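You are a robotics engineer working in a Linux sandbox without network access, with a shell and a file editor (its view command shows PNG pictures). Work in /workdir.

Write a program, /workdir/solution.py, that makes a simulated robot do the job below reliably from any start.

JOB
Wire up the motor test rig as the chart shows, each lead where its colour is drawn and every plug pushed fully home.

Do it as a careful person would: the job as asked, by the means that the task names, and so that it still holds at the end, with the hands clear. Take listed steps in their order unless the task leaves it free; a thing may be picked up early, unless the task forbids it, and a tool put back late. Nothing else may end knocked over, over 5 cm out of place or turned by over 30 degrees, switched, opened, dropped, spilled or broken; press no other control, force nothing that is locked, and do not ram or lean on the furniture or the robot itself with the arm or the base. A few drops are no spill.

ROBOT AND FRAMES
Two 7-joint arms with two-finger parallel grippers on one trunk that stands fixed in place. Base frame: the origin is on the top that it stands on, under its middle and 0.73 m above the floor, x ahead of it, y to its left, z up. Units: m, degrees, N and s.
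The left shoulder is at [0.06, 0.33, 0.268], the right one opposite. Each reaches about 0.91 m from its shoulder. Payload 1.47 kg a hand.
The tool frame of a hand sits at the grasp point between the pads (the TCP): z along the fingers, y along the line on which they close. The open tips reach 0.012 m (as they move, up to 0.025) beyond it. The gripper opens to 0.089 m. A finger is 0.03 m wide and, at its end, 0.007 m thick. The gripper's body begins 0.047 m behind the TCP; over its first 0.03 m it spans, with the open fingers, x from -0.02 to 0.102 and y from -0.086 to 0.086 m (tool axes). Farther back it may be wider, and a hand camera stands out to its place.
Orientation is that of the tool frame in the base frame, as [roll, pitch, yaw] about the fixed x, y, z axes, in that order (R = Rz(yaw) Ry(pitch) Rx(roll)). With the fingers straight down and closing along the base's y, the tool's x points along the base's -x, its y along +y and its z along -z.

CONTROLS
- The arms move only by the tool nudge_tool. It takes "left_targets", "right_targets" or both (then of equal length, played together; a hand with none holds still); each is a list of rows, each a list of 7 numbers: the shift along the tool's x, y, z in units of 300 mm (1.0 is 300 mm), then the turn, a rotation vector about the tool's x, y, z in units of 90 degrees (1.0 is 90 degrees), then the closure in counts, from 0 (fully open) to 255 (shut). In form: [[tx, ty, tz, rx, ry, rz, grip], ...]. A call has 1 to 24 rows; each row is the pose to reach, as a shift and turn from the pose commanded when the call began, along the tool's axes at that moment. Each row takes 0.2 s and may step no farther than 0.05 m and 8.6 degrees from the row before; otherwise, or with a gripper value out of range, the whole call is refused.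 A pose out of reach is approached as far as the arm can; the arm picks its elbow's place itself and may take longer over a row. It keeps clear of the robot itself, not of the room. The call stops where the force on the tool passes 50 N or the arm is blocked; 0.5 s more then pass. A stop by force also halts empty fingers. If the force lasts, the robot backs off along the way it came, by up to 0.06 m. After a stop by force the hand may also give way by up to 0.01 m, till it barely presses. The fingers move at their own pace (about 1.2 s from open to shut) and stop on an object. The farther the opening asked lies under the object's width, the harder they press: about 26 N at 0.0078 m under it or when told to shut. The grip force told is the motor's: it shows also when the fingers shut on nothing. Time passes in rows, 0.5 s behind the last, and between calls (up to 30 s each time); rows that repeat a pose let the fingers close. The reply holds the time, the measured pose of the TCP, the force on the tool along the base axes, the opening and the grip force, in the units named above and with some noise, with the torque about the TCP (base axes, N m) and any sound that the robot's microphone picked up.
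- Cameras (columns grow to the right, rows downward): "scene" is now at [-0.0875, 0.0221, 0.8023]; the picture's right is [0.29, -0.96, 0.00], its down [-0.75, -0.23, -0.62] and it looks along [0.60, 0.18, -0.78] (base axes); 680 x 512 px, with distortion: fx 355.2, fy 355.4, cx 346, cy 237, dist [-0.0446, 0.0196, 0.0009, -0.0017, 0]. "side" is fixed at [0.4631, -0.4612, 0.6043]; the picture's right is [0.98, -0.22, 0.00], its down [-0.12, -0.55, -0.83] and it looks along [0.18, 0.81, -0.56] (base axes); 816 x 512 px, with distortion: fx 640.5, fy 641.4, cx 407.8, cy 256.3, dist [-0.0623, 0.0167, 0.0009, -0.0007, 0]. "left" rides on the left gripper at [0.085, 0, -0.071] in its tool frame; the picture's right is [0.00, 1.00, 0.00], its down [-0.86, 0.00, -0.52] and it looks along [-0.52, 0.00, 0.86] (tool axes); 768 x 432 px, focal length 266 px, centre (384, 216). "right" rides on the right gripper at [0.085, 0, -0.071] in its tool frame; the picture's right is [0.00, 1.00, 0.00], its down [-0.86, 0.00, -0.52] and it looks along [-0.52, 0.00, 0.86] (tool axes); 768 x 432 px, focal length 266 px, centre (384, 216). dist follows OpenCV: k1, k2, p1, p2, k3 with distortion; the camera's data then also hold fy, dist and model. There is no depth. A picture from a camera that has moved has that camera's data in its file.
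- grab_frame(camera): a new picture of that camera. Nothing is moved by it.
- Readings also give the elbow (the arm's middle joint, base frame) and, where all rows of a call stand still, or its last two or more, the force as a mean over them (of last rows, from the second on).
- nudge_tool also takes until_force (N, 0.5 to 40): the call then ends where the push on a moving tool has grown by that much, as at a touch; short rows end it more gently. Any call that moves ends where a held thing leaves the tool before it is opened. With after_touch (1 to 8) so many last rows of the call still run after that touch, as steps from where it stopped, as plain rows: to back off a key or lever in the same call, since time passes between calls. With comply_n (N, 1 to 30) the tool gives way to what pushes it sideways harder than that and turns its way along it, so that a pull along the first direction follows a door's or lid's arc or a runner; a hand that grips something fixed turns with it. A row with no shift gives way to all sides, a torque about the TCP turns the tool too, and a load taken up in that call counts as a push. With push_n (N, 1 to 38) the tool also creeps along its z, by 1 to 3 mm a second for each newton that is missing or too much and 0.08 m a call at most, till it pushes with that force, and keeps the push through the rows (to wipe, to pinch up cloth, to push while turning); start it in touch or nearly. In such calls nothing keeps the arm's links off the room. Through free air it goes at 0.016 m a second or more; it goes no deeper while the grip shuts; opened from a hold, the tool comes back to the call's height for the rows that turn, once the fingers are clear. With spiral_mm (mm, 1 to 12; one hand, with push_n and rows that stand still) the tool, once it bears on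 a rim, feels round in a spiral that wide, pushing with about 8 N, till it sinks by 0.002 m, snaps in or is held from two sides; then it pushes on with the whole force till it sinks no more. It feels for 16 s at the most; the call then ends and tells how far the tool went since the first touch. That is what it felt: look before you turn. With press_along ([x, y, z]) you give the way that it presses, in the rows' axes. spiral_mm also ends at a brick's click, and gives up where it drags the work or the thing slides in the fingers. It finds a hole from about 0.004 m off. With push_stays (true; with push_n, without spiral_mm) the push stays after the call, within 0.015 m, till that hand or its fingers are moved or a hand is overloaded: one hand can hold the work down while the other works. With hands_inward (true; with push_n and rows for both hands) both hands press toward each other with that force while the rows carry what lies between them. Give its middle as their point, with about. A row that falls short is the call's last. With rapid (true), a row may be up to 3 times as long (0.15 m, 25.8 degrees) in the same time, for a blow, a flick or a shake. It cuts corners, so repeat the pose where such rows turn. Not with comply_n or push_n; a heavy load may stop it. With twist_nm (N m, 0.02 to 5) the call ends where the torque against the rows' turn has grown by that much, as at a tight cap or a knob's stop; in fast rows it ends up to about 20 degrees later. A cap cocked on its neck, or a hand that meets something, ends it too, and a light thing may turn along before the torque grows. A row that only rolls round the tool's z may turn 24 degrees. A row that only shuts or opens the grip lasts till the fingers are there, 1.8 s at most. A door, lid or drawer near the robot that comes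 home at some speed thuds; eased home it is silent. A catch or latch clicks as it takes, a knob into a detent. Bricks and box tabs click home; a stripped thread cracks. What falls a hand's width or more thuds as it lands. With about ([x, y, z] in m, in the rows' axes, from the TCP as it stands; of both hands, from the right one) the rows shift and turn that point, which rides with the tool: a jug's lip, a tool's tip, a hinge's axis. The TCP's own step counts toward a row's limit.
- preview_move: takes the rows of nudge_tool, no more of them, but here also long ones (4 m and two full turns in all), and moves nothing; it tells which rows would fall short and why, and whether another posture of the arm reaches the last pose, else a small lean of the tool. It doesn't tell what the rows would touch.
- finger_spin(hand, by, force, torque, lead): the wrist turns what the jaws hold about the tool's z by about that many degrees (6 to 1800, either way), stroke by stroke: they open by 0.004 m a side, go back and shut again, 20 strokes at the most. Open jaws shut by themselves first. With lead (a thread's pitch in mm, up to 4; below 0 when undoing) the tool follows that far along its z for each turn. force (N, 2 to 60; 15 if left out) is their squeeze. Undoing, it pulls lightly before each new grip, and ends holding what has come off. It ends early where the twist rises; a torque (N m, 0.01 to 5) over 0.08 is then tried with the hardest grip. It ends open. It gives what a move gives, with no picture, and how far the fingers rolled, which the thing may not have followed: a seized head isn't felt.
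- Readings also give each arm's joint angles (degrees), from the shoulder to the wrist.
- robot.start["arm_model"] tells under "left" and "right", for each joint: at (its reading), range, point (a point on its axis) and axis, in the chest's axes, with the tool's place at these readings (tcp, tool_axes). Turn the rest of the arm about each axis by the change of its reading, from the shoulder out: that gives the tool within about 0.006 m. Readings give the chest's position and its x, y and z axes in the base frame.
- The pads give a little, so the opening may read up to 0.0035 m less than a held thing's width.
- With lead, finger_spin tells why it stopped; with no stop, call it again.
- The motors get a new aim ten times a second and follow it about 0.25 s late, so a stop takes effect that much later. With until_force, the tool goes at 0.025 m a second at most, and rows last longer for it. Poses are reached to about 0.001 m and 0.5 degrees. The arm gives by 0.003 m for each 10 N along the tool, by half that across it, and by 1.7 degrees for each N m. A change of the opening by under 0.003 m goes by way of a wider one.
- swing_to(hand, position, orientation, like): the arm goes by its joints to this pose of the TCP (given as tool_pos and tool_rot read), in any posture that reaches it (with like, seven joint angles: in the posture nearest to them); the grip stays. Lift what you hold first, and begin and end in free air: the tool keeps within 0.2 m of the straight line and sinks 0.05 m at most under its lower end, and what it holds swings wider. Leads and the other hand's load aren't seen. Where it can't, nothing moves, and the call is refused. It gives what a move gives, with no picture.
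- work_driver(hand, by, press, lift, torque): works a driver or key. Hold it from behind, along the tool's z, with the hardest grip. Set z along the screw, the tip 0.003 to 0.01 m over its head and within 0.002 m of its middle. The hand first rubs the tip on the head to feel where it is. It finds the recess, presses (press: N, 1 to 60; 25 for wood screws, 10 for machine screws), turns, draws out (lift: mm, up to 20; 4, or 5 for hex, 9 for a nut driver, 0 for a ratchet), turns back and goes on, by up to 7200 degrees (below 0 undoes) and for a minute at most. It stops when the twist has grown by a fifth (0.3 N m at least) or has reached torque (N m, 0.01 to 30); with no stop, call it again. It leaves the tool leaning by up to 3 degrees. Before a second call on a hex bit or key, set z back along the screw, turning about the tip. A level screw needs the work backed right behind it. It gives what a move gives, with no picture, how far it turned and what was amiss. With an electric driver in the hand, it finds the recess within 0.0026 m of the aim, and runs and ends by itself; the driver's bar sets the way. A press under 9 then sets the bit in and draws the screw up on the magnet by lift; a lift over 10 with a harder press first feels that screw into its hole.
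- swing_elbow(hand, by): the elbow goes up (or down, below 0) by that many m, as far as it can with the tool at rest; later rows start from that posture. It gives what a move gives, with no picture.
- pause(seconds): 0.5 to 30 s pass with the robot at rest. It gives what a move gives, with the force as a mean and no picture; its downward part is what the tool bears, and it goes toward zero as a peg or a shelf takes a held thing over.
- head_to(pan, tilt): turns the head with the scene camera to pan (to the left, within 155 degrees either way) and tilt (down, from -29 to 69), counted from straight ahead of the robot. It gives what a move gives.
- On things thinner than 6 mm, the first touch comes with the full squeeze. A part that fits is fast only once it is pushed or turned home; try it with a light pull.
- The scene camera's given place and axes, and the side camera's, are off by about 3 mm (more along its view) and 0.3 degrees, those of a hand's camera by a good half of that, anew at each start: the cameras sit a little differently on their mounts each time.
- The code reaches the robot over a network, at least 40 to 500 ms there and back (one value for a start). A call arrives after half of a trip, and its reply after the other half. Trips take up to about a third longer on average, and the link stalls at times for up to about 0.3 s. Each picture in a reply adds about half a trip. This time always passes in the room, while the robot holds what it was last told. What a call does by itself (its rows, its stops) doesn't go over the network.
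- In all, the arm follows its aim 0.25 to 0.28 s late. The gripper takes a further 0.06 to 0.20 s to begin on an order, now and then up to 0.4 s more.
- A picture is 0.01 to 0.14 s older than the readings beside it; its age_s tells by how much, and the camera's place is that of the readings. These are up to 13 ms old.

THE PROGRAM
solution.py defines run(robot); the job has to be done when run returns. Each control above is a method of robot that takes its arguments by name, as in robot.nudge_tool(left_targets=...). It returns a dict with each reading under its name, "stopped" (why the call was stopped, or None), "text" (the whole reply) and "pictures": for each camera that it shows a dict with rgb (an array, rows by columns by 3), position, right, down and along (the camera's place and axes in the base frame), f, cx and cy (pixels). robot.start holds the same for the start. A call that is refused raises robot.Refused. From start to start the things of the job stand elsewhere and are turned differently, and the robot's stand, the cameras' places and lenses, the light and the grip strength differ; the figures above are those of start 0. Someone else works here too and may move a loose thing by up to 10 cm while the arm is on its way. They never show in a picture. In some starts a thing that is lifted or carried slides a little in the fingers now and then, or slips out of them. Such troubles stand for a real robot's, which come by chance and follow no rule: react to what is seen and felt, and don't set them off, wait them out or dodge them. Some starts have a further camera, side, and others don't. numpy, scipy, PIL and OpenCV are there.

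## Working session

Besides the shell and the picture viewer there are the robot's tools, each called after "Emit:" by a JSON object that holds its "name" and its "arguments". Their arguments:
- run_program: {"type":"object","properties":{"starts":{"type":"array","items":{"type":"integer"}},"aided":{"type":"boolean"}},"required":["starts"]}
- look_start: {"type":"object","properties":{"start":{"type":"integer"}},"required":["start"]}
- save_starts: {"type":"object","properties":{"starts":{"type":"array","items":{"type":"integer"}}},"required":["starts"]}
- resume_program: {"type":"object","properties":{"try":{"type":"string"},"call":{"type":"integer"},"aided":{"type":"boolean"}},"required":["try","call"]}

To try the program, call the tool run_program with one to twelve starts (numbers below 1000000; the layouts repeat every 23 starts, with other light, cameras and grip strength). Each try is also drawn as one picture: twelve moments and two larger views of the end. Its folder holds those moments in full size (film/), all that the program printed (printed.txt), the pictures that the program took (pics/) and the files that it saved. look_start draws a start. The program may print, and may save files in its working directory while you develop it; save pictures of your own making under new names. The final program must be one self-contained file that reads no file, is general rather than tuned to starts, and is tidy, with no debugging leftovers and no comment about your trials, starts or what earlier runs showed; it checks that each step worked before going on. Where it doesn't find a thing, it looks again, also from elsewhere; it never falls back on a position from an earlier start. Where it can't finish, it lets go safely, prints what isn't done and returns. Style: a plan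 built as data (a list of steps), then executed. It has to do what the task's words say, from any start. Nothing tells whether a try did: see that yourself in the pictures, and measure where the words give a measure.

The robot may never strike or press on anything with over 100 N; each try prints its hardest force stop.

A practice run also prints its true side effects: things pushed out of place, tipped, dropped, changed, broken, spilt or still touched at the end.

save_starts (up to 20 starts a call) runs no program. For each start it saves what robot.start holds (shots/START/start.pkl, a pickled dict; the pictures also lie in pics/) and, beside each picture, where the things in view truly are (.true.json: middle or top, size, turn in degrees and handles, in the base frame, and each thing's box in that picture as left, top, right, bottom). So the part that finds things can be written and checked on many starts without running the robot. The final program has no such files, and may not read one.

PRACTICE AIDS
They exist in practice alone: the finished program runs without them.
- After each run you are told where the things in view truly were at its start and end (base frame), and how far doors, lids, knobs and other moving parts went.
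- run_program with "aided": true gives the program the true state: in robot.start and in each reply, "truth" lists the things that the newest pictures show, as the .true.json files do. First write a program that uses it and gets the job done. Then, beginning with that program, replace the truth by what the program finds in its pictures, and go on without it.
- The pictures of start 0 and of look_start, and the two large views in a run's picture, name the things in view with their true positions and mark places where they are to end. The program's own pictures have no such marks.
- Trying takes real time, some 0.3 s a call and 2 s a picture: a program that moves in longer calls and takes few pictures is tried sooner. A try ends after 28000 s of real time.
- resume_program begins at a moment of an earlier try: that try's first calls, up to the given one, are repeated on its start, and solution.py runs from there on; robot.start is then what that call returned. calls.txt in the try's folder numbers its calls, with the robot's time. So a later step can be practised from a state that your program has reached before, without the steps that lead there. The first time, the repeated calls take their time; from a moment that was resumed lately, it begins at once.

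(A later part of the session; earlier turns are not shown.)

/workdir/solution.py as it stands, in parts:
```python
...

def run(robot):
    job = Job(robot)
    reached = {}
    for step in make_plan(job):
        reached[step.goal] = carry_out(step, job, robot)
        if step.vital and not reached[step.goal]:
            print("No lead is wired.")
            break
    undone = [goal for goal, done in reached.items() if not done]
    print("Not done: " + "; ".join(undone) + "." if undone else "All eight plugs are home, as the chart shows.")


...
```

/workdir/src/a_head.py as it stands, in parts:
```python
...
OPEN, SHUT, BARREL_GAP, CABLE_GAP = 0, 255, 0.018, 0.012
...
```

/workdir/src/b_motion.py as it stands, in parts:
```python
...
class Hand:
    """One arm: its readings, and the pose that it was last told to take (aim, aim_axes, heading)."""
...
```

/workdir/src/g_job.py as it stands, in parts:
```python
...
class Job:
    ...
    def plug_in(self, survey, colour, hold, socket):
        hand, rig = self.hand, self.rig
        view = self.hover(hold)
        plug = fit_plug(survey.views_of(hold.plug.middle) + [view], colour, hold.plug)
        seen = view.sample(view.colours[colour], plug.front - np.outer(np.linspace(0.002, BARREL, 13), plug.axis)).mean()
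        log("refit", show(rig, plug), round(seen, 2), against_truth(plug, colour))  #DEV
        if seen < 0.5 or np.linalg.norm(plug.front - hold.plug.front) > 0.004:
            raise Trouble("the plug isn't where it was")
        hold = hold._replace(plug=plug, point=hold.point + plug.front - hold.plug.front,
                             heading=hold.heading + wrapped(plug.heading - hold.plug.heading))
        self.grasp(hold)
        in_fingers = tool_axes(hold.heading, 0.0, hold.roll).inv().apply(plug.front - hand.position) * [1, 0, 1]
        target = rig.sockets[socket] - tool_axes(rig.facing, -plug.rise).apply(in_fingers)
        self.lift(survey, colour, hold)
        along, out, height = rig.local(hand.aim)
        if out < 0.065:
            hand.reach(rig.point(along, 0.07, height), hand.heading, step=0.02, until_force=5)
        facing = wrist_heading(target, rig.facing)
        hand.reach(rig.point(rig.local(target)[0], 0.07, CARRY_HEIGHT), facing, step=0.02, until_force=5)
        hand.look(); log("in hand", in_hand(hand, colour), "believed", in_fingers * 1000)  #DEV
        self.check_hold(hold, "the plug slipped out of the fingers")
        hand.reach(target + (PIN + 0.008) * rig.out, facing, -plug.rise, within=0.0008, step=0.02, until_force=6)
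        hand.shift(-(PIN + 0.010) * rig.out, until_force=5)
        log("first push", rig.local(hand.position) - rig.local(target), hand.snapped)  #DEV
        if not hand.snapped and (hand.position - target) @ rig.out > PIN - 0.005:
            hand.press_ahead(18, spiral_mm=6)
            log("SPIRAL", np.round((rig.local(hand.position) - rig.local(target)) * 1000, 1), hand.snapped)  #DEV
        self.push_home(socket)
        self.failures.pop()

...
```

```bash
cd /workdir && cat src/e_plugs.py src/f_holds.py
```

```text
# ---------------------------------------------------------------- plugs and cables

class Plug(namedtuple("Plug", "front heading rise score")):
    """A plug: the middle of its barrel's front, where its pin points, and how well it was seen."""

    @property
    def axis(self):
        return direction(self.heading, self.rise)

    @property
    def middle(self):
        return self.front - BARREL / 2 * self.axis


def plug_template(angle):
    """Weights, a millimetre a cell, that match a plug's outline about the middle of its barrel."""
    rows, columns = np.mgrid[-45:46, -45:46] * 0.001
    c, s = np.cos(np.radians(angle)), np.sin(np.radians(angle))
    ahead, aside = columns * c + rows * s - BARREL / 2, abs(rows * c - columns * s)
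    template = np.zeros(rows.shape, np.float32)
    for weight, start, end, inner, outer in ((0.5, -0.024, -0.002, 0.0, 0.0025), (0.5, -0.024, -0.002, 0.0025, 0.0048),
                                             (-0.7, -0.024, -0.002, 0.009, 0.012), (-0.3, 0.003, 0.008, 0.0035, 0.006),
                                             (-0.2, 0.020, 0.030, 0.0, 0.003), (0.15, -0.035, -0.028, 0.0, 0.002),
                                             (0.15, -0.055, -0.043, 0.0, 0.002)):
        zone = (ahead >= start) & (ahead <= end) & (aside >= inner) & (aside <= outer)
        template += weight * zone / zone.sum()
    return template / 1.3


def overlap(plug, other):
    gap = plug.middle - other.middle
    return abs(gap @ other.axis) < BARREL and np.linalg.norm(np.cross(gap, other.axis)) < 1.6 * RADIUS


def outline(view, plug, with_rim):
    """Points round a plug's outline as that view sees it, and the outward directions there."""
    axis, sight = plug.axis, unit(plug.middle - view.origin)
    side = unit(np.cross(axis, sight))
    forward, over = np.cross(sight, side), np.cross(side, axis)
    over = over * np.sign(over @ forward)
    behind = np.r_[np.linspace(0.004, BARREL - 0.003, 8), BARREL + 0.004, BARREL + 0.007, BARREL + CONE]
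    radii = np.r_[[RADIUS] * 8, 0.0034, 0.0029, 0.0022]
    rim = np.radians([42, 49, 56] if with_rim else [])[:, None]
    points, normals = [], []
    for way in (side, -side):
        points += [plug.front - behind[:, None] * axis + radii[:, None] * way,
                   plug.front + RADIUS * (np.cos(rim) * way + np.sin(rim) * over)]
        normals += [np.tile(way, (len(behind), 1)), unit(np.sin(rim) * forward + np.cos(rim) * way * (over @ forward))]
    return np.vstack(points), np.vstack(normals)


def outline_contrast(view, chance, plug, margin, swell=0.0, with_rim=True):
    """How much more of the plug's colour lies inside than outside, at points round its outline."""
    points, normals = outline(view, plug, with_rim)
    inside, outside = view.sample(chance, points + np.array([swell - margin, swell + margin])[:, None, None] * normals)
    return inside - outside


def fit_plug(views, colour, guess):
    """Fit a plug to several views, from a guess that may be wrong in height and in which end is which.

    The plug is taken to lie on the table unless a raised one fits clearly better.
    """
    def plug_at(x, score=0.0):
        height, rise = x[4:] if len(x) > 4 else (RADIUS, 0.0)
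        return Plug(np.array([*x[:2], height]), np.degrees(x[2] / 0.02), np.degrees(rise / 0.02), score)

    def misfit(x, maps, margin):
        plug = plug_at(x)
        lowest = min(plug.front[2], plug.front[2] - BARREL * plug.axis[2])
        contrasts = [outline_contrast(view, chance, plug, margin, x[3], rim)
                     for view, chance, rim in zip(views, maps, rims)]
        return np.r_[1 - np.concatenate(contrasts), min(lowest - RADIUS, 0) / 0.0005, x[3] / 0.002]

    def start(heading, height, rise):
        front = flat(guess.middle) + height * UP + BARREL / 2 * direction(heading, rise)
        return np.r_[front[:2], np.radians(heading) * 0.02, 0.0, front[2], np.radians(rise) * 0.02]

    rough, fine = [[cv2.GaussianBlur(view.colours[colour], (0, 0), sigma) for view in views] for sigma in (2.5, 1.0)]
    fits = []
    for heading in (guess.heading, guess.heading + 180):
        behind = np.array([unit(guess.middle - view.origin) @ direction(heading) for view in views])
        rims = behind >= min(behind.max(), -0.2)
        starts = [start(heading, *pose) for pose in product(np.arange(RADIUS, 0.05, 0.004), (0, -15, 15, -30))]
        for x in (starts[0][:4], min(starts, key=lambda x: np.sum(misfit(x, rough, 0.002) ** 2))):
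            for maps, margin in ((rough, 0.002), (fine, 0.001)):
                x = optimize.least_squares(misfit, x, args=(maps, margin), x_scale=0.001, max_nfev=15, ftol=0.002).x
            plug = plug_at(x)
            score = np.mean([outline_contrast(view, view.colours[colour], plug, 0.0018, x[3]).mean() for view in views])
            across = np.linspace(-0.002, 0.002, 5)[:, None] * np.cross(plug.axis, UP)
            ends = plug.front + np.array([-0.043, 0.020])[:, None, None] * plug.axis + across
            tail, tip = np.mean([view.sample(view.colours[colour], ends).max(1) for view in views], 0)
            merit = (score - misfit(x, fine, 0.001)[:-2].mean()) / 2 + 0.15 * (tail - tip) - 0.025 * (len(x) > 4)
            fits.append((merit, plug_at(x, float(score))))
            FITS.append((round(float(merit), 3), len(x), round(float(x[3]) * 1000, 1), fits[-1][1]))  #DEV
    return max(fits, key=lambda fit: fit[0])[1]


class Survey:
    """The leads in front of the rig, as maps from straight above: a millimetre a cell, a layer a colour.

    A place in space is taken by a lead where all views that show it agree on that.  What lies
    on the table is found first, and the pixels that it explains don't count for places higher up.
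    """

    CORNER, SIZE, STEP = np.array([-0.5, -0.1]), (950, 380), 0.004

    def __init__(self, rig, views, chart):
        self.rig, self.views = rig, views
        colours = [np.dstack([255 * view.colours[colour] for colour in COLOURS]).astype(np.uint8) for view in views]
        leads = [np.maximum(image.max(-1), 255 * ndimage.binary_dilation(view.hidden)).astype(np.uint8)
                 for view, image in zip(views, colours)]
        heights = np.arange(0.002, 0.062, 0.0025)
        grids = [[view.mapping(rig.point(*self.CORNER, height), 0.001 * rig.axes[:2]) for view in views]
                 for height in heights]
        levels = [self.level(matrices, leads, colours) for matrices in grids[:4]]
        for k, image in enumerate(leads):
            explained = np.maximum.reduce([cv2.warpPerspective(level, matrices[k], image.shape[::-1])
                                           for level, matrices in zip(levels, grids)])
            colours[k] = colours[k] * (cv2.dilate(explained, np.ones((3, 3), np.uint8)) < 128)
        levels += [self.level(matrices, leads, colours) for matrices in grids[4:]]
        self.maps, self.low, self.raised, self.high = [
            dict(zip(COLOURS, np.maximum.reduce(part).transpose(2, 0, 1) / np.float32(255)))
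            for part in (levels, levels[:10], levels[3:], levels[10:])]
        gaps = {socket: self.gap_at(socket, colour) for socket, colour in enumerate(chart)}
        self.gaps = {socket: gap for socket, gap in gaps.items() if gap is not None}
        self.tops = np.zeros(self.SIZE[::-1], np.float32)
        for low, high in rig.blocks + [rig.plug_block(socket) for socket in self.gaps]:
            left, back, right, front = (np.r_[low[:2] - self.CORNER, high[:2] - self.CORNER + 0.002] * 1000).astype(int)
            self.tops[back:front, left:right] = np.maximum(self.tops[back:front, left:right], high[2])

    def level(self, matrices, leads, colours):
        """One level plane's cells: how surely each colour takes them up."""
        def drawn(images, outside):
            return [cv2.warpPerspective(image, matrix, self.SIZE, flags=cv2.WARP_INVERSE_MAP | cv2.INTER_LINEAR,
                                        borderValue=(outside,) * 4) for image, matrix in zip(images, matrices)]

        taken = np.minimum.reduce(drawn(leads, 255))
        where = np.nonzero(taken > 20)
        votes = sum(image[where] / 255 for image in drawn(colours, 0))
        share = ramp(votes, 1.0, 1.7) * ramp(votes / (votes.sum(-1, keepdims=True) + 0.01), 0.5, 0.65)
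        level = np.zeros((*taken.shape, len(COLOURS)), np.uint8)
        level[where] = taken[where][:, None] * share
        return level

    def cells(self, points):
        return (self.rig.local(points)[..., :2] - self.CORNER) / 0.001

    def sample(self, image, points):
        cells = self.cells(points)
        return ndimage.map_coordinates(image, [cells[..., 1], cells[..., 0]], order=1)

    def erased(self, image, points, width):
        """A copy of a map without a stripe along these points."""
        return cv2.polylines(image.copy(), [self.cells(points).round().astype(np.int32)], False, 0, round(width * 1000))

    def views_of(self, point):
        """The three views that show a point best."""
        def remoteness(view):
            return np.linalg.norm(point - view.origin) + view.sample(view.hidden * 1.0, point[None], 1.0)[0]
        return sorted(self.views, key=remoteness)[:3]

    def gap_at(self, socket, colour):
        """How far the plug in a socket stands off it, or None where the socket has no plug of that colour."""
        rig, gaps = self.rig, np.arange(-0.004, PIN, 0.001)
        rear = rig.sockets[socket] + np.outer(np.linspace(BARREL, BARREL + CONE, 6), rig.out)
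        contrasts, weights = np.zeros(len(gaps)), np.ones(len(gaps))
        for view in self.views_of(rear[-1]):
            shown = 1.0 - ndimage.binary_dilation(view.hidden, iterations=2)
            for k, gap in enumerate(gaps):
                plug = Plug(rig.sockets[socket] + gap * rig.out, rig.facing, 0.0, 0.0)
                weight = view.sample(shown, outline(view, plug, False)[0])
                contrasts[k] += weight @ outline_contrast(view, view.colours[colour], plug, 0.0012, with_rim=False)
                weights[k] += weight.sum()
        scores = contrasts / weights
        return gaps[scores.argmax()] if scores.max() * self.sample(self.high[colour], rear).mean() > 0.2 else None

    def plugs(self, colour, count):
        """The likeliest loose plugs of a colour, best first."""
        high = self.high[colour]
        for socket in self.gaps:
            high = self.erased(high, self.rig.sockets[socket] + np.outer([0, BARREL + CONE], self.rig.out), 0.022)
        top = np.maximum(self.low[colour], high)
        best, angles = np.zeros_like(top), np.zeros_like(top)
        for angle in range(0, 360, 10):
            score = cv2.filter2D(top, -1, plug_template(angle))
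            best, angles = np.maximum(best, score), np.where(score > best, angle, angles)
        guesses = []
        for row, column in np.argwhere((best == ndimage.maximum_filter(best, 9)) & (best > 0.4)):
            heading = heading_of(self.rig.along) - angles[row, column]
            middle = self.rig.point(*self.CORNER + [0.001 * column, 0.001 * row], RADIUS)
            guesses.append(Plug(middle + BARREL / 2 * direction(heading), heading, 0.0, best[row, column]))
        fits = [fit_plug(self.views_of(guess.middle), colour, guess) for guess in distinct(guesses)[:count + 1]]
        return distinct(fits)[:count]

    def trace(self, colour, start, heading, length):
        """Points, one STEP apart, along the cable that leaves start with that heading, as far as it is seen."""
        image = cv2.GaussianBlur(self.maps[colour], (0, 0), 1.2)
        turns = np.array([-18.0, -9.0, -3.0, 0.0, 3.0, 9.0, 18.0])
        paths, headings, scores = flat(start)[None, None], np.array([heading]), np.zeros(1)
        best = 0.0, paths[0]
        for _ in range(int(length / self.STEP)):
            parents = np.repeat(np.arange(len(paths)), len(turns))
            headings = (headings[:, None] + turns).ravel()
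            ends = paths[parents, -1] + self.STEP * direction(headings)
            scores = (scores[:, None] - 0.003 * turns ** 2).ravel() + self.sample(image, ends) - 0.3
            order = np.argsort(-scores)
            states = np.c_[ends[order, :2] / 0.0015, headings[order] / 8].round()
            kept = order[np.sort(np.unique(states, axis=0, return_index=True)[1])[:60]]
            kept = kept[scores[kept] > scores[kept[0]] - 1.2]
            paths = np.concatenate([paths[parents[kept]], ends[kept, None]], axis=1)
            headings, scores = headings[kept], scores[kept]
            if scores[0] > best[0]:
                best = scores[0], paths[0]
            elif scores[0] < best[0] - 2.5:
                break
        return best[1]

    def cable_end(self, colour, socket):
        """Where the cable from a seated plug is last seen, as a plug without a score."""
        path = self.trace(colour, self.rig.behind_plug(socket), self.rig.facing + 180, CABLE)
        if len(path) < 20:
            raise Trouble("its loose end isn't in sight")
        heading = heading_of(path[-1] - path[-5])
        return Plug(path[-1] + RADIUS * UP + (BARREL + CONE) * direction(heading), heading, 0.0, 0.0)

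    def clutter(self, image, points, headings, inner, outer):
        """Square millimetres taken in a map on both sides of these points, along the fingers' width."""
        aside = np.arange(inner + 0.0005, outer, 0.0015)
        grid = np.stack(np.meshgrid(np.arange(-0.016, 0.0161, 0.0016), np.r_[aside, -aside]), -1).reshape(-1, 2)
        return (self.sample(image, spread(points, headings, grid)) > 0.5).sum(-1) * 1.5 * 1.6

    def collides(self, points, headings, gap, roll=0.0):
        """Whether a hand with its tool point there would meet a box or a seated plug."""
        spots = [np.stack(np.meshgrid(*[np.linspace(a, b, int((b - a) / 0.01) + 2) for a, b in zip(low[:2], high[:2])],
                                      high[2]), -1).reshape(-1, 3) for low, high in finger_blocks(gap) + [HAND_BODY]]
        spots = tool_axes(0.0, 0.0, roll).apply(np.vstack(spots))
        tops = self.sample(self.tops, spread(points, headings, spots))
        return (tops > np.maximum(points[..., 2:] + spots[:, 2], 0.001)).any(-1)


def merged(maps, but=None):
    """One map of all colours but that one."""
    return np.maximum.reduce([image for colour, image in maps.items() if colour != but])


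def spread(points, headings, grid):
    """For each point and heading, the places that a grid of (ahead, aside) gives."""
    ahead = direction(headings)[..., None, :]
    return points[..., None, :] + grid[:, :1] * ahead + grid[:, 1:2] * np.cross(UP, ahead)


def distinct(plugs):
    """The plugs, best first, without those that overlap a better one."""
    plugs = sorted(plugs, key=lambda plug: -plug.score)
    return [plug for k, plug in enumerate(plugs) if not any(overlap(plug, other) for other in plugs[:k])]


# ---------------------------------------------------------------- choosing where to take hold

Hold = namedtuple("Hold", "plug behind point heading roll gap cost")
Drag = namedtuple("Drag", "hold point heading cost")


def awkwardness(survey, points, headings):
    """1 for each reason why a barrel lying there can't be taken and turned to the boxes without its cable wrapping."""
    wrist = wrist_heading(points, headings)
    return 1.0 * (wrist_room(points, wrist) < 9) + (abs(wrist - wrist_heading(points, survey.rig.facing)) > 185)


def hand_axis(headings, roll):
    """The way from the tool's point up to the wrist."""
    return direction(headings - 90.0, 90.0 - roll)


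def barred(survey, points, wrists, gap, roll=0.0):
    """Whether the hand can't get to these places, for the arm's reach, the wrist's stops or the boxes."""
    return ((stretch(points + WRIST * hand_axis(wrists, roll)) > REACH + 0.005) | (wrist_room(points, wrists) < 9)
            | survey.collides(points, wrists, gap, roll))


def mess_at(survey, maps, colour, points, headings, gap):
    """Square millimetres of leads under and between the fingers, besides what they are to hold."""
    return (survey.clutter(merged(maps, colour), points, headings, 0.0, gap / 2 + 0.008)
            + survey.clutter(maps[colour], points, headings, gap / 2 - 0.0012, gap / 2 + 0.008))


def dislike(points, failures):
    """A cost for holds near those that failed."""
    return sum(0.7 * (np.linalg.norm(flat(points - failure), axis=-1) < 0.014) for failure in failures)


def barrel_holds(survey, plug, behind, wrist, costs):
    """Holds at these distances behind a plug's front; the hand tips sideways to keep clear of the boxes."""
    spots, wrists = plug.front - behind[:, None] * plug.axis, np.full(len(behind), wrist)
    for roll in (0, 5, -5, 9, -9, 12, -12, 15, -15):
        over = FINGERTIP - RADIUS + (BARREL_GAP / 2 + 0.007) * abs(np.tan(np.radians(roll)))
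        points = spots + over * hand_axis(wrist, roll)
        totals = costs + (roll / 20) ** 2 + 100 * barred(survey, points, wrists, BARREL_GAP, roll)
        yield from (Hold(plug, *place, wrist, roll, BARREL_GAP, total) for *place, total in zip(behind, points, totals))


def cheapest(choices):
    return min(choices, key=lambda choice: choice.cost)


def plugging_hold(survey, colour, plug, failures):
    """The best hold on a plug's barrel from which it can be plugged in; its cost is under 1 where that is clear."""
    behind = np.arange(0.019, 0.0301, 0.0025)
    spots, wrist = plug.front - behind[:, None] * plug.axis, wrist_heading(plug.middle, plug.heading)
    costs = (mess_at(survey, survey.maps, colour, spots, wrist, BARREL_GAP) / 20 + (behind - behind[0]) / 0.03
             + 10 * awkwardness(survey, plug.middle, wrist) + dislike(spots, failures)
             + 10 * ramp(plug.score, 0.7, 0.55) + 3 * ramp(abs(plug.rise), 9, 20))
    return cheapest(barrel_holds(survey, plug, behind, wrist, costs))


def drag_holds(survey, colour, plug, path, failures):
    """The best holds, either way round, on a plug and on the cable behind it."""
    holds = []
    for turn in (0, 180):
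        behind = np.arange(0.007, 0.0321, 0.005)
        spots, wrist = plug.front - behind[:, None] * plug.axis, wrist_heading(plug.middle, plug.heading + turn)
        strewn = ramp(mess_at(survey, survey.maps, colour, spots, wrist, BARREL_GAP), 0, 20)
        costs = (mess_at(survey, survey.raised, colour, spots, wrist, BARREL_GAP) / 10 + strewn
                 + abs(behind - 0.017) / 0.03 + 10 * ramp(plug.score, 0.7, 0.5) + 3 * dislike(spots, failures))
        hold = cheapest(barrel_holds(survey, plug, behind, wrist, costs))
        if np.interp(hold.behind, behind, strewn) > 0.5 and not hold.roll:
            hold = hold._replace(point=hold.point + CABLE_THICKNESS * UP)
        inner = np.arange(4, len(path) - 3)
        behind = BARREL + CONE + Survey.STEP * inner
        points = (path[inner - 2] + path[inner] + path[inner + 2]) / 3 + FINGERTIP * UP
        wrists = wrist_heading(points, heading_of(path[inner - 3] - path[inner + 3]) + turn)
        costs = (mess_at(survey, survey.maps, colour, points, wrists, CABLE_GAP) / 10 + behind / 0.06
                 + 3 * ramp(survey.sample(survey.maps[colour], points), 0.7, 0.3) + 3 * dislike(points, failures)
                 + 100 * barred(survey, points, wrists, CABLE_GAP))
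        holds += [hold] + [Hold(plug, behind[k], points[k], wrists[k], 0, CABLE_GAP, costs[k]) for k in costs.argsort()[:1]]
    return sorted(holds, key=lambda hold: hold.cost + 0.002 * abs(hold.heading - survey.rig.facing))


def trailing_turn(arm, shifts):
    """How far a rod swings round, its far end sliding on the table, when its near end is shifted."""
    start = np.radians(wrapped(heading_of(-arm) - heading_of(shifts)))
    end = 2 * np.arctan(np.tan(start / 2) * np.exp(-np.linalg.norm(shifts, axis=1) / (np.linalg.norm(arm) + 1e-3)))
    return np.degrees(end - start)


def best_drag(survey, colour, plug, anchor, failures):
    """How to take a plug that can't be plugged in from where it lies to a clear place; anchor is its other end."""
    rig = survey.rig
    path = survey.trace(colour, plug.front - (BARREL + CONE) * plug.axis, plug.heading + 180, 0.28)
    steps = np.arange(-0.15, 0.151, 0.0125)
    along, out, twists = [axis.ravel() for axis in np.meshgrid(steps, steps, [0, -25, 25, -50, 50, -80, 80])]
    shifts = np.c_[along, out] @ rig.axes[:2]
    drags = []
    for hold in drag_holds(survey, colour, plug, path, failures)[:3]:
        length, start = hold.behind, flat(hold.point - 0.022 * hand_axis(hold.heading, hold.roll)) + FINGERTIP * UP
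        moving = np.vstack([plug.front, path[:int(length / Survey.STEP) + 8]])
        taken = np.maximum(merged(survey.maps, colour), survey.erased(survey.maps[colour], moving, 0.018))
        arm, limp = flat(plug.front - 0.019 * plug.axis - start), ramp(length, 0.03, 0.09)
        turns = twists + limp * trailing_turn(arm, shifts)
        points, wrists, headings = start + shifts, hold.heading + turns, plug.heading + turns
        barrels = points + np.linalg.norm(arm) * direction(heading_of(arm) + turns)
        moved = np.linalg.norm(flat(barrels - start - arm), axis=1) + abs(turns) * 0.0005
        costs = (hold.cost + np.linalg.norm(shifts, axis=1) / 0.15 + abs(twists) * (0.012 + 0.3 * limp ** 2)
                 + (shifts @ unit(arm + 0.001 * plug.axis)).clip(0) * limp / 0.01 + 5 * ramp(moved, 0.03, 0.02)
                 + 0.003 * abs(wrapped(headings - rig.facing)))
        for places in (points, barrels):
            along, out, _ = rig.local(places).T
            costs += 10 * (ramp(out, 0.18, 0.22) + ramp(abs(along), 0.28, 0.36) + ramp(stretch(places), REACH - 0.02, REACH))
            costs += 2 * ramp(out, 0.08, 0.03) + 20 * ramp(out, 0.045, 0.02)
        if anchor is not None:
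            costs += 20 * ramp(np.linalg.norm(flat(points - anchor), axis=1), 0.75 * (CABLE - length), CABLE - length)
        kept = np.argsort(costs)[:700]
        points, wrists, barrels, headings = points[kept], wrists[kept], barrels[kept], headings[kept]
        costs = (costs[kept] + survey.clutter(taken, barrels, headings, 0.0, 0.02) / 25
                 + sum(survey.clutter(taken, barrels + way * direction(headings), headings, 0.0, 0.032) / 300
                       for way in (-0.016, 0.016))
                 + survey.clutter(taken, points, wrists, 0.0, hold.gap / 2 + 0.008) / 50
                 + 100 * barred(survey, points, wrists, hold.gap)
                 + 2 * survey.collides(barrels - 0.005 * rig.out, headings, BARREL_GAP)
                 + 3 * sum(awkwardness(survey, barrels, headings + error) for error in (-25, 0, 25)))
        k = costs.argmin()
        drags.append(Drag(hold, points[k], wrists[k], costs[k]))
    return cheapest(drags)
```

```bash
cd /workdir && cat dev/build.py dev/devtail.py dev/brief.py; ls runs
```

```text
import sys,glob,re
s=''.join(open(f).read() for f in sorted(glob.glob('/workdir/src/?_*.py')))
if 'final' in sys.argv:
    s=''.join(l for l in s.splitlines(True) if not l.rstrip().endswith('#DEV'))
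else:
    s+=open('/workdir/dev/devtail.py').read()
compile(s,'solution.py','exec')
open('/workdir/solution.py','w').write(s)
print(len(s.splitlines()),'lines')


# ---- development logging
import time as _time
np.set_printoptions(suppress=True, precision=4, linewidth=200)
FITS = []
_LOG = open("log.txt", "w")
_STATE = {"n": 0, "truth": None, "rig": None}


def log(*a):
    print(f"[{_STATE['n']}]", *a, file=_LOG, flush=True)


def trace(hand, rows, options):
    _STATE["n"] += 1
    M = np.array([[1, 1, 0], [1, -1, 0], [0, 0, 2 ** .5]]) / 2 ** .5
    r = hand.reading
    extra = [x for x in r["text"].split("\n") if not x.startswith(("left_", "right_", "time", "chest", "head", "stop", "left joints", "right joints", "truth"))]
    print(f"  .{_STATE['n']} t{r['time']} unz", np.round(M @ hand.position * 1000, 1), f"h{hand.heading:.1f} J", np.round(hand.joints[:4]), "F",
          np.round(M @ r[hand.side + "_wrist_force"], 1), "op", hand.opening, options or "", (hand.stopped or "")[:90], str(extra)[:300] if extra else "", file=_LOG, flush=True)


def trace_look(hand, reply):
    _STATE["n"] += 1
    _STATE["truth"] = reply.get("truth")
    print(f"  .{_STATE['n']} look", file=_LOG, flush=True)


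def show(rig, plug):
    a = rig.local(plug.front) * 1000
    return f"({a[0]:.0f},{a[1]:.0f},{a[2]:.1f} h{plug.heading % 360:.0f} r{plug.rise:.1f} s{plug.score:.2f})"


def _true_plugs(colour):
    t = _STATE["truth"] or []
    t = t["things"] if isinstance(t, dict) else t
    return [x for x in t if x["name"] == colour + " test plug"]


def against_truth(plug, colour):
    c = plug.front - 0.010 * plug.axis
    ts = _true_plugs(colour)
    if not ts:
        return None
    t = min(ts, key=lambda x: np.linalg.norm(x["centre"] - c))
    e = (c - t["centre"]) * 1000
    f = direction(plug.heading)
    return f"err ahead {e @ f:.1f} side {e @ np.cross(UP, f):.1f} z {e[2]:.1f} tilt {t['tilt']} {t['foot_top_z']}"


def in_hand(hand, colour):
    ts = _true_plugs(colour)
    if not ts:
        return None
    t = min(ts, key=lambda x: np.linalg.norm(x["centre"] - hand.position))
    return f"{np.round(hand.axes.inv().apply(t['centre'] - hand.position) * 1000, 1)} tilt {t['tilt']} op {hand.opening}"


def _picture(survey):
    paint = {"red": (60, 60, 255), "yellow": (0, 220, 255), "green": (60, 220, 60), "black": (255, 200, 200)}
    im = np.maximum.reduce([survey.maps[c][..., None] * np.array(paint[c]) for c in COLOURS]).astype(np.uint8).copy()
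    for k in range(8):
        cv2.circle(im, tuple(survey.cells(survey.rig.sockets[k]).round().astype(int).tolist()), 4, (255, 255, 255), -1 if k in survey.gaps else 1)
    return im


def _box(im, survey, point, heading, half, colour):
    grid = np.array([[-.016, -half], [.016, -half], [.024, 0], [.016, half], [-.016, half]])
    cv2.polylines(im, [survey.cells(spread(point, np.array(heading), grid)).round().astype(np.int32)], True, colour, 1)


def log_survey(job, survey, colour, holds):
    log("SURVEY", colour, sorted(job.seated), [f"{show(job.rig, h.plug)} c{h.cost:.1f}" + (f" R{h.roll}" if h.roll else "") for h in holds])
    im = _STATE["im"] = _picture(survey)
    for h in holds:
        _box(im, survey, h.point, h.heading, h.gap / 2 + 0.007, (255, 255, 255) if h.cost < 1 else (128, 128, 128))
    cv2.imwrite(f"map_{_STATE['n']:03d}.png", im)
    import pickle
    pickle.dump(dict(sockets=job.rig.sockets, mount=job.hand.mount, chart=job.chart, seated=set(job.seated), colour=colour, failures=list(job.failures), heading=job.hand.heading), open(f"state_{_STATE['n']:03d}.pkl", "wb"))


def log_drag(job, survey, colour, drag):
    h = drag.hold
    log("DRAG", np.round(job.rig.local(h.point)[:2] * 1000), f"h{h.heading:.0f} b{h.behind*1000:.0f} R{h.roll} c{h.cost:.1f} to", np.round(job.rig.local(drag.point)[:2] * 1000), f"h{drag.heading:.0f} c{drag.cost:.1f}")
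    im = _STATE["im"]
    _box(im, survey, h.point, h.heading, h.gap / 2 + 0.007, (255, 0, 255))
    _box(im, survey, drag.point, drag.heading, h.gap / 2 + 0.007, (255, 255, 0))
    R = Rotation.from_euler("z", drag.heading - h.heading, degrees=True)
    ends = drag.point + R.apply(h.plug.front - h.point + np.outer([0, -BARREL], h.plug.axis))
    cv2.polylines(im, [survey.cells(ends).round().astype(np.int32)], False, (255, 255, 0), 3)
    cv2.imwrite(f"map_{_STATE['n']:03d}.png", im)
import sys,glob,re
for d in sorted(glob.glob(f'/workdir/runs/{sys.argv[1]}*')):
    print('==',d.split('/')[-1]); out=''
    J=[]
    for l in open(d+'/log.txt'):
        if (m:=re.search(r' J \[\s*(\S+?)\.\s',l)): J.append(int(m[1]))
        if 'leant' in l or 'passed its limit' in l or 'blocked' in l or 'thud' in l: out+=' | !!'+l.split()[0]+' '+re.search(r'the \w+ [\w ]*leant[^\]]*|passed its limit|blocked|thud',l)[0]
        if not l.startswith('['): continue
        m=re.match(r'\[(\d+)\] (.*)',l.strip()); n,t=m[1],m[2]
        if t.startswith(('rig','chart rybryggb')): continue
        t=re.sub(r'SURVEY (\w+) \[[^\]]*\]',r'SURVEY \1',t)
        t=re.sub(r'(\d\.\d{4})\d+',r'\1',t).replace('tilt 90 ','').replace(' [0.0, 0.011]','').replace('[0.0, 0.011]','').replace(',5.5 h',' h').replace(' r0.0','').replace(' r-0.0','').replace("'",'')
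        t=re.sub(r' +',' ',t); t=re.sub(r'op 0.011\d?','',t)
        if '-v' not in sys.argv:
            if t.startswith(('refit','in hand','first push','gripped','drag seen','pushed')): continue
            t=re.sub(r'pushed \[.*\]',r'pushed',t)
        out+=(f'\n{n} ' if t.startswith('SURVEY') else ' | ')+t.replace('SURVEY ','')
    if '-s' in sys.argv:
        out=' '.join(re.sub(r'^(\d+) (\w).*?(?= \||$)',r'\1\2',x).replace(' | SEATED ','=').replace(' | TROUBLE ',' !') for x in re.sub(r' \| DRAG \[.*?\] h-?\d+ (b\d+) .*?(?= \||\n|$)',r' | \1',out).strip().split('\n')).replace(' | ',':')
    print(out.strip()); print('J1 range',min(J),max(J))
002_start1
004_start0
005_start0
006_start0
007_start0
008_start0
009_start0
009_start14
009_start17
009_start22
009_start3
009_start8
010_start0
010_start14
010_start3
010_start8
011_start0
012_start0
012_start14
012_start3
012_start8
013_start14
013_start8
014_start14
015_start14
016_start0
016_start14
016_start8
017_start26
017_start34
017_start35
017_start36
017_start38
```

```bash
cd /workdir && for d in runs/017*; do echo $d; grep -E "first push|SPIRAL|in hand|gripped|no snap|SEATED" $d/log.txt | sed -E 's/ +/ /g' | awk '{printf "%s | ", $0} /SEATED|no snap/{print ""}' | sed -E 's/\[[0-9]+\] //g; s/in hand None //; s/believed //' | cut -c1-230; done
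```

```text
runs/017_start26
gripped 0.0 0.0111 | [-18.8625 -0. 19.8 ] | first push [0.0007 0.0086 0. ] False | SEATED 5 | 
gripped 0.6 0.0116 | [-29.6468 0. 22.8605] | first push [-0.001 0.0152 0.0002] False | SPIRAL [-0.5 -0.8 1.6] True | SEATED 6 | 
gripped -0.5 0.0116 | [-19.0396 -0. 21.8011] | first push [0.0005 0.0103 0. ] False | SEATED 1 | 
gripped 0.1 0.0113 | [-19.0875 -0. 19.9 ] | first push [0.0005 0.0102 0.0003] False | SEATED 4 | 
gripped -0.3 0.0108 | [-18.7232 -0. 19.5 ] | first push [ 0. 0.015 -0.0005] False | SPIRAL [-0.1 0.7 1.7] True | SEATED 7 | 
gripped 0.1 0.0112 | [-19.1693 0. 19.9 ] | first push [0.0001 0.0153 0.0003] False | SPIRAL [ 0.8 -0.1 0.2] True | SEATED 2 | 
gripped -0.2 0.0111 | [-18.835 0. 19.6 ] | first push [ 0.0008 0.0103 -0.0001] False | SEATED 3 | 
gripped -0.5 0.0114 | gripped -0.1 0.0112 | [-18.6227 0. 19.7 ] | first push [0.0008 0.0062 0.0002] False | SEATED 0 | 
runs/017_start34
gripped -0.5 0.0114 | [-18.8767 -0. 21.9252] | first push [0.0001 0.0052 0.0003] False | SEATED 6 | 
gripped 0.0 0.0114 | [-18.8173 -0. 19.8 ] | first push [0.0002 0.0054 0.0002] False | SEATED 5 | 
gripped -0.5 0.0116 | [-19.4761 0. 22.0683] | first push [0.0001 0.0057 0.0003] False | SEATED 1 | 
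gripped 0.1 0.0113 | [-19.6429 0. 19.9 ] | first push [ 0. 0.0163 -0.0001] False | SPIRAL [-0.3 0.4 0.8] True | SEATED 4 | 
gripped 0.2 0.0111 | [-18.7323 -0. 20. ] | first push [0.0001 0.0056 0.0006] False | SEATED 7 | 
gripped 0.0 0.0114 | [-18.6831 0. 19.8 ] | first push [0.0003 0.0091 0.0001] False | SEATED 2 | 
gripped 0.0 0.0114 | [-28.3967 -0. 19.8 ] | first push [0.0001 0.0146 0.0008] False | SPIRAL [ 0.3 -1.8 1.4] True | SEATED 0 | 
gripped -0.2 0.0106 | [-18.9844 0. 19.6 ] | first push [0. 0.0057 0.0001] False | SEATED 3 | 
runs/017_start35
gripped -0.5 0.0114 | [-18.2668 -0. 22.0184] | first push [ 0.0003 0.0095 -0.0008] False | no snap [-1.2 15. 25.2] 0.0111 | 
gripped 0.0 0.0113 | [-19.1608 -0. 19.8 ] | first push [ 0.0001 0.0144 -0.0004] False | SPIRAL [ 0.8 -0.7 0.1] True | SEATED 6 | 
gripped -1.1 0.0113 | gripped 0.0 0.0119 | [-17.8759 -0. 19.8 ] | first push [-0.0001 0.0145 -0. ] False | SPIRAL [-0.7 -0.3 0.5] True | SEATED 5 | 
gripped -0.2 0.0112 | [-19.3245 -0. 20.8779] | first push [ 0.0002 0.0099 -0.0006] False | SEATED 1 | 
gripped -0.1 0.0112 | [-19.3753 0. 19.7 ] | first push [ 0. 0.0057 -0.0002] False | SEATED 4 | 
gripped 0.0 0.011 | [-22.3415 -0. 19.8 ] | first push [ 0.0001 0.006 -0.0003] False | SEATED 2 | 
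gripped -0.1 0.0026 | gripped -0.2 0.0112 | [-19.2487 0. 19.6 ] | first push [ 0.0005 0.0089 -0.0003] False | SEATED 7 | 
gripped 0.2 0.0114 | [-18.764 0. 20. ] | first push [-0.0002 0.0144 -0.0002] False | SPIRAL [ 0.1 -0.4 0.4] True | SEATED 3 | 
gripped -0.5 0.0112 | gripped 0.1 0.0108 | gripped 0.1 0.012 | [-18.9629 0. 19.9 ] | first push [ 0.0002 0.0095 -0. ] False | SEATED 0 | 
runs/017_start36
gripped -1.3 0.0114 | [-18.5858 0. 21.8636] | first push [-0.0004 0.0138 -0.0004] False | SPIRAL [ 1.3 -1.8 -0.2] True | SEATED 6 | 
gripped 0.0 0.0112 | [-18.502 -0. 19.8 ] | first push [ 0.0007 0.0079 -0.0009] False | SEATED 5 | 
gripped -0.1 0.0111 | [-18.8229 -0. 19.7 ] | first push [ 0.0005 0.0146 -0.0003] False | SPIRAL [0.8 0.2 0.6] True | SEATED 1 | 
gripped 0.0 0.0111 | [-18.2514 0. 19.8 ] | first push [ 0.0001 0.0062 -0.0004] False | SEATED 4 | 
gripped 0.0 0.0111 | [-19.8132 -0. 19.8 ] | first push [ 0.0006 0.0095 -0.0014] False | SEATED 7 | 
gripped -0.2 0.0112 | [-19.1444 -0. 19.6 ] | first push [ 0.0002 0.0149 -0.0001] False | SPIRAL [0.1 0.1 0.7] True | SEATED 2 | 
gripped 0.0 0.0111 | [-19.7634 0. 19.8 ] | first push [ 0.0004 0.0095 -0.0009] False | SEATED 3 | 
gripped 0.0 0.0028 | gripped 0.0 0.0115 | [-21.4119 0. 19.8 ] | first push [ 0.0007 0.0148 -0.0007] False | SPIRAL [ 0.8 -0.1 0.8] True | SEATED 0 | 
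runs/017_start38
gripped -0.2 0.011 | [-19.769 -0. 19.6 ] | first push [0.0007 0.0082 0.0001] False | SEATED 6 | 
gripped 0.2 0.0114 | [-19.4598 -0. 20. ] | first push [0.0007 0.0047 0.0001] False | SEATED 5 | 
gripped -0.1 0.0108 | [-18.9377 -0. 19.7 ] | first push [0.0006 0.0054 0.0002] False | SEATED 4 | 
gripped -0.1 0.0113 | [-19.2648 -0. 19.7 ] | first push [0.0003 0.0063 0.0006] False | SEATED 1 | 
gripped -0.2 0.0113 | [-19.8189 0. 19.6 ] | first push [-0.0005 0.0151 0.0004] False | SPIRAL [-0.1 -0.4 1.6] True | SEATED 7 | 
gripped 0.0 0.0108 | [-18.4455 -0. 19.8 ] | first push [0.0006 0.0053 0.0006] False | SEATED 2 | 
gripped -0.2 0.0109 | [-19.2645 -0. 19.6 ] | first push [0.0004 0.0102 0.0004] False | SEATED 0 | 
gripped 0.0 0.0114 | [-18.676 0. 19.8 ] | first push [0.0003 0.0152 0.0008] False | SPIRAL [0.2 0.4 1.4] True | SEATED 3 | 
```

```bash
cd /workdir && grep -B14 -A6 "no snap" runs/017_start35/log.txt | cut -c1-330; cat runs/017_start35/printed.txt; cat shots/3/pics/000_scene.true.json | head -c 2500
```

```text
[37] refit (-7,55,5.5 h233 r0.0 s0.94) 1.0 None
  .38 t76.0 unz [632.  171.1  29.7] h233.1 J [ -8.  30.  11. 111.] F [-0.1  0.6 -0.4] op 0.018 {'until_force': 3}  
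  .39 t78.0 unz [631.9 171.   27.1] h233.2 J [ -8.  30.  11. 111.] F [-0.5  0.1  1.2] op 0.018 {'until_force': 2.5} stopped in row 5 (left hand): the force on the tool changed by as much as was asked; the c 
  .40 t79.5 unz [631.9 171.1  27.1] h233.2 J [ -8.  30.  11. 111.] F [0.2 0.4 0. ] op 0.0114   
[40] gripped -0.5 0.0114
  .41 t82.9 unz [634.  179.6  87.3] h233.2 J [ -8.  24.  12. 108.] F [-1.3 -0.9 -0.6] op 0.0114 {'until_force': 5}  
  .42 t90.5 unz [796.6 184.   88.2] h135.0 J [-28.  45.  27.  80.] F [0.1 0.1 1.3] op 0.0114 {'until_force': 5}  
  .43 look
[43] in hand None believed [-18.2668  -0.      22.0184]
  .44 t93.5 unz [797.1 157.3  64.7] h135.0 J [-31.  44.  26.  86.] F [-0.3 -0.6 -0.2] op 0.0114 {'until_force': 6}  
  .45 t95.3 unz [797.1 142.8  64.1] h135.1 J [-33.  42.  26.  88.] F [ 0.9 -3.  -0.9] op 0.0111 {'until_force': 5} stopped in row 3 (left hand): the force on the tool changed by as much as was asked; the c 
[45] first push [ 0.0003  0.0095 -0.0008] False
  .46 t98.7 unz [796.2 137.   66.1] h133.9 J [-35.  41.  27.  92.] F [ 7.8 17.5 -5.9] op 0.0111 {'push_n': 18, 'press_along': [-1, 0, 0]}  
  .47 t102.0 unz [795.6 130.   68.1] h133.7 J [-36.  40.  27.  93.] F [11.7 28.6 -8.1] op 0.0111 {'push_n': 28, 'press_along': [-1, 0, 0]}  
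[47] no snap [-1.2 15.  25.2] 0.0111
  .48 t103.8 unz [796.6 149.1  65.8] h135.1 J [-32.  43.  26.  87.] F [-0.3  0.3  0.1] op 0.0111   
  .49 t107.5 unz [796.3 207.9  84.2] h135.1 J [-25.  48.  26.  75.] F [ 0.3  0.6 -0.9] op 0.0111 {'until_force': 5}  
[49] TROUBLE the plug didn't snap home
  .50 t110.8 unz [797.8 208.5  33.1] h135.0 J [-24.  53.  24.  75.] F [ 1.7 -0.3  1.3] op 0.0111 {'until_force': 3} stopped in row 3 (left hand): the force on the tool changed by as much as was asked; the c 
  .51 t112.6 unz [797.8 208.4  32.4] h135.0 J [-24.  53.  24.  75.] F [ 0.2 -0.6 -1.5] op 0.0192   
  .52 t114.1 unz [796.  208.7  87.8] h135.0 J [-24.  48.  25.  75.] F [ 0.1 -0.3 -0.7] op 0.0192   
Trying to wire the green lead: the plug didn't snap home.
All eight plugs are home, as the chart shows.
{"time_s": 0.0, "things": [{"name": "red test lead", "centre": [0.473, 0.137, 0.003], "corners": [[0.408, 0.1, 0.002], [0.567, 0.147, 0.006], [0.552, 0.179, 0.006], [0.395, 0.13, 0.002]], "top_z": 0.006, "box": [363, 243, 380, 293]}, {"name": "red test plug", "centre": [0.59, 0.153, 0.006], "size": [0.011, 0.011, 0.052], "yaw": -114.0, "tilt": 90, "foot_top_z": [0.0, 0.011], "box": [374, 231, 378, 243]}, {"name": "red test plug", "centre": [0.576, 0.185, 0.006], "size": [0.011, 0.011, 0.052], "yaw": -53.0, "tilt": 90, "foot_top_z": [0.0, 0.011], "box": [363, 232, 367, 244]}, {"name": "yellow test lead", "centre": [0.451, 0.187, 0.003], "corners": [[0.39, 0.142, 0.005], [0.416, 0.122, 0.004], [0.527, 0.241, 0.006], [0.494, 0.267, 0.006]], "top_z": 0.006, "box": [332, 245, 372, 291]}, {"name": "yellow test plug", "centre": [0.543, 0.259, 0.006], "size": [0.011, 0.011, 0.052], "yaw": -53.0, "tilt": 90, "foot_top_z": [0.0, 0.011], "box": [335, 234, 344, 246]}, {"name": "yellow test plug",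 "centre": [0.51, 0.284, 0.006], "size": [0.011, 0.011, 0.052], "yaw": -76.0, "tilt": 90, "foot_top_z": [0.0, 0.011], "box": [324, 240, 333, 251]}, {"name": "green test lead", "centre": [0.72, 0.509, 0.002], "corners": [[0.633, 0.434, 0.006], [0.669, 0.414, 0.006], [0.793, 0.571, 0.002], [0.766, 0.59, 0.002]], "top_z": 0.006, "box": [288, 173, 309, 208]}, {"name": "green test plug", "centre": [0.658, 0.393, 0.006], "size": [0.011, 0.011, 0.052], "yaw": 68.0, "tilt": 90, "foot_top_z": [0.0, 0.011], "box": [309, 202, 319, 210]}, {"name": "green test plug", "centre": [0.621, 0.413, 0.006], "size": [0.011, 0.011, 0.052], "yaw": 60.0, "tilt": 90, "foot_top_z": [0.0, 0.011], "box": [299, 207, 309, 216]}, {"name": "black test lead", "centre": [0.775, 0.323, 0.002], "corners": [[0.703, 0.237, 0.006], [0.857, 0.371, 0.002], [0.834, 0.394, 0.002], [0.676, 0.269, 0.006]], "top_z": 0.006, "box": [330, 172, 361, 210]}, {"name": "black test plug", "centre": [0.684, 0.222, 0.006], "size": [0.011, 0.011, 0.052], "yaw": 51.0, "tilt": 90, "foot_top_z": [0.0, 0.011], "box": [360, 206, 367, 217]}, {"name": "black test plug", "centre": [0.658, 0.254, 0.006], "size": [0.011, 0.011, 0.052], "yaw": 38.0, "tilt": 90, "foot_top_z": [0.0, 0.011], "box": [349, 209, 356, 220]}, {"name": "wiring chart", "centre": [0.314, 0.489, 0.133], "size": [0.42, 0.183, 0.265], "yaw": 37.0, "tilt": 0, "foot_top_z": [0.0, 0.265], "box": [181, 199, 282, 338]}]}
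```

```bash
cd /workdir && for d in runs/017_start3[456]; do echo $d; grep -E "push_n|SEATED" $d/log.txt | sed -E 's/ +/ /g; s/J \[[^]]*\]//; s/press_along[^]]*\]//' | cut -c1-210; done
```

```text
runs/017_start34
 .51 t94.0 unz [796.3 134.1 65.2] h134.1  F [ 6.6 19.4 -8.2] op 0.0111 {'push_n': 18, '} ['heard: snap']
[51] SEATED 6
 .86 t151.9 unz [714.2 134.7 62.3] h133.8  F [ 4.2 17. -7.3] op 0.0114 {'push_n': 18, '} ['heard: snap']
[86] SEATED 5
 .119 t206.5 unz [442.6 135.5 65.4] h134.5  F [-2.8 17.7 -6.1] op 0.0114 {'push_n': 18, '} ['heard: snap']
[119] SEATED 1
 .156 t271.4 unz [660.4 135.6 62.3] h134.6  F [ 0.5 1.3 -0.4] op 0.0111 {'push_n': 18, ', 'spiral_mm': 6} stopped in row 12 (left hand): it sank and bears again, or is held from two sides; the com ['the left to
[156] SEATED 4
 .191 t334.1 unz [850.2 134. 62.2] h134.0  F [ 9.8 17.7 -5.5] op 0.0111 {'push_n': 18, '} ['heard: snap']
[191] SEATED 7
 .222 t392.0 unz [524.6 133.6 62.6] h134.6  F [ 1.3 17.9 -7.2] op 0.0114 {'push_n': 18, '} ['heard: snap']
[222] SEATED 2
 .257 t453.0 unz [389.1 142.2 63.1] h135.1  F [-0.3 1. -0.2] op 0.0114 {'push_n': 18, ', 'spiral_mm': 6} stopped in row 12 (left hand): it sank and bears again, or is held from two sides; the com ['the left too
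[257] SEATED 0
 .289 t510.4 unz [578.6 134.2 62.3] h134.2  F [ 2.1 19. -7.1] op 0.0111 {'push_n': 18, '} ['heard: snap']
[289] SEATED 3
runs/017_start35
 .46 t98.7 unz [796.2 137. 66.1] h133.9  F [ 7.8 17.5 -5.9] op 0.0111 {'push_n': 18, '} 
 .47 t102.0 unz [795.6 130. 68.1] h133.7  F [11.7 28.6 -8.1] op 0.0111 {'push_n': 28, '} 
 .81 t181.4 unz [797.5 133.6 62.8] h134.9  F [-0.1 1.4 0. ] op 0.0114 {'push_n': 18, ', 'spiral_mm': 6} stopped in row 12 (left hand): it sank and bears again, or is held from two sides; the com ['the left tool
[81] SEATED 6
 .142 t304.1 unz [714.2 132.2 62.5] h134.5  F [0.4 1.8 0.1] op 0.0119 {'push_n': 18, ', 'spiral_mm': 6} stopped in row 12 (left hand): it sank and bears again, or is held from two sides; the com ['the left tool
[142] SEATED 5
 .177 t369.2 unz [442.5 134.5 63.6] h134.6  F [-1.2 17.3 -8.8] op 0.0112 {'push_n': 18, '} ['heard: snap']
[177] SEATED 1
 .208 t433.9 unz [660.3 134.8 62.4] h134.1  F [ 5.9 18.6 -6.1] op 0.0112 {'push_n': 18, '} ['heard: snap']
[208] SEATED 4
 .238 t498.5 unz [524.6 137.4 62.4] h134.4  F [ 0.9 17.6 -6.6] op 0.0115 {'push_n': 18, '} ['heard: snap']
[238] SEATED 2
 .303 t622.4 unz [850.1 134.1 62.5] h134.0  F [ 9.7 17.9 -8. ] op 0.0112 {'push_n': 18, '} ['heard: snap']
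[303] SEATED 7
 .335 t688.1 unz [579. 133.1 62.8] h135.0  F [ 0.1 0.6 -1.4] op 0.0114 {'push_n': 18, ', 'spiral_mm': 6} stopped in row 12 (left hand): it sank and bears again, or is held from two sides; the com ['the left too
[335] SEATED 3
 .417 t858.7 unz [389.1 137.4 63.4] h134.9  F [-5.4 19. -8.5] op 0.0111 {'push_n': 18, '} 
 .418 t862.0 unz [388.9 131.1 64.4] h134.8  F [ -5.7 26.7 -11. ] op 0.0111 {'push_n': 28, '} ['heard: snap']
[418] SEATED 0
runs/017_start36
 .51 t95.2 unz [797.8 131.9 65. ] h135.0  F [ 0.9 1.2 -0.2] op 0.0113 {'push_n': 18, ', 'spiral_mm': 6} stopped in row 12 (left hand): it sank and bears again, or is held from two sides; the com ['the left tool
[51] SEATED 6
 .85 t151.7 unz [714.5 132.7 62.4] h134.1  F [ 3.9 16.9 -6.3] op 0.0112 {'push_n': 18, '} ['heard: snap']
[85] SEATED 5
 .120 t210.8 unz [443.1 134.1 63. ] h135.4  F [-0.4 0.6 -0.1] op 0.0111 {'push_n': 18, ', 'spiral_mm': 6} stopped in row 12 (left hand): it sank and bears again, or is held from two sides; the com ['the left to
[120] SEATED 1
 .153 t269.2 unz [660.2 133.8 62.5] h134.1  F [ 5.5 17.1 -7.6] op 0.0111 {'push_n': 18, '} ['heard: snap']
[153] SEATED 4
 .187 t330.9 unz [849.9 134.3 62.5] h133.9  F [ 8.3 18.2 -6.7] op 0.0111 {'push_n': 18, '} ['heard: snap']
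[187] SEATED 7
 .221 t393.9 unz [524.5 134.1 63. ] h134.5  F [ 1.4 0.8 -0.2] op 0.0112 {'push_n': 18, ', 'spiral_mm': 6} stopped in row 12 (left hand): it sank and bears again, or is held from two sides; the com ['the left to
[221] SEATED 2
 .256 t453.9 unz [578.6 135.3 62.4] h134.3  F [ 3.7 17.4 -8.2] op 0.0111 {'push_n': 18, '} ['heard: snap']
[256] SEATED 3
 .321 t565.3 unz [389.2 136.5 63.3] h135.3  F [ 0.6 -1.1 -0.4] op 0.0113 {'push_n': 18, ', 'spiral_mm': 6} stopped in row 12 (left hand): it sank and bears again, or is held from two sides; the com ['the left t
[321] SEATED 0
```

```bash
cd /workdir && sed -n 42,52p runs/017_start35/calls.txt | cut -c1-200; cp solution.py backup/solution_v4dev.py
cat > dev/x_push.py <<'EOF'
import sys
head=''.join(open(f'/workdir/src/{f}').read() for f in ('a_head.py','b_motion.py','c_view.py'))
body='''

def run(robot):
    hand = Hand(robot, "left")
    hand.grip = SHUT
    %s
''' % sys.argv[1].replace(';', '\n    ')
tail=open('/workdir/dev/devtail.py').read().replace('_LOG = open("log.txt", "w")','import sys; _LOG = sys.stdout')
open('/workdir/solution.py','w').write(head+body+tail)
EOF
python3 dev/x_push.py 'hand.press_ahead(18, spiral_mm=6);print(hand.reading["text"][-700:])'
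```

```text
42 90.5 s nudge_tool
43 90.8 s grab_frame
44 93.5 s nudge_tool
45 95.3 s nudge_tool
46 98.7 s nudge_tool
47 102.0 s nudge_tool
48 103.8 s nudge_tool
49 107.5 s nudge_tool
50 110.8 s nudge_tool
51 112.6 s nudge_tool
52 114.1 s nudge_tool
```

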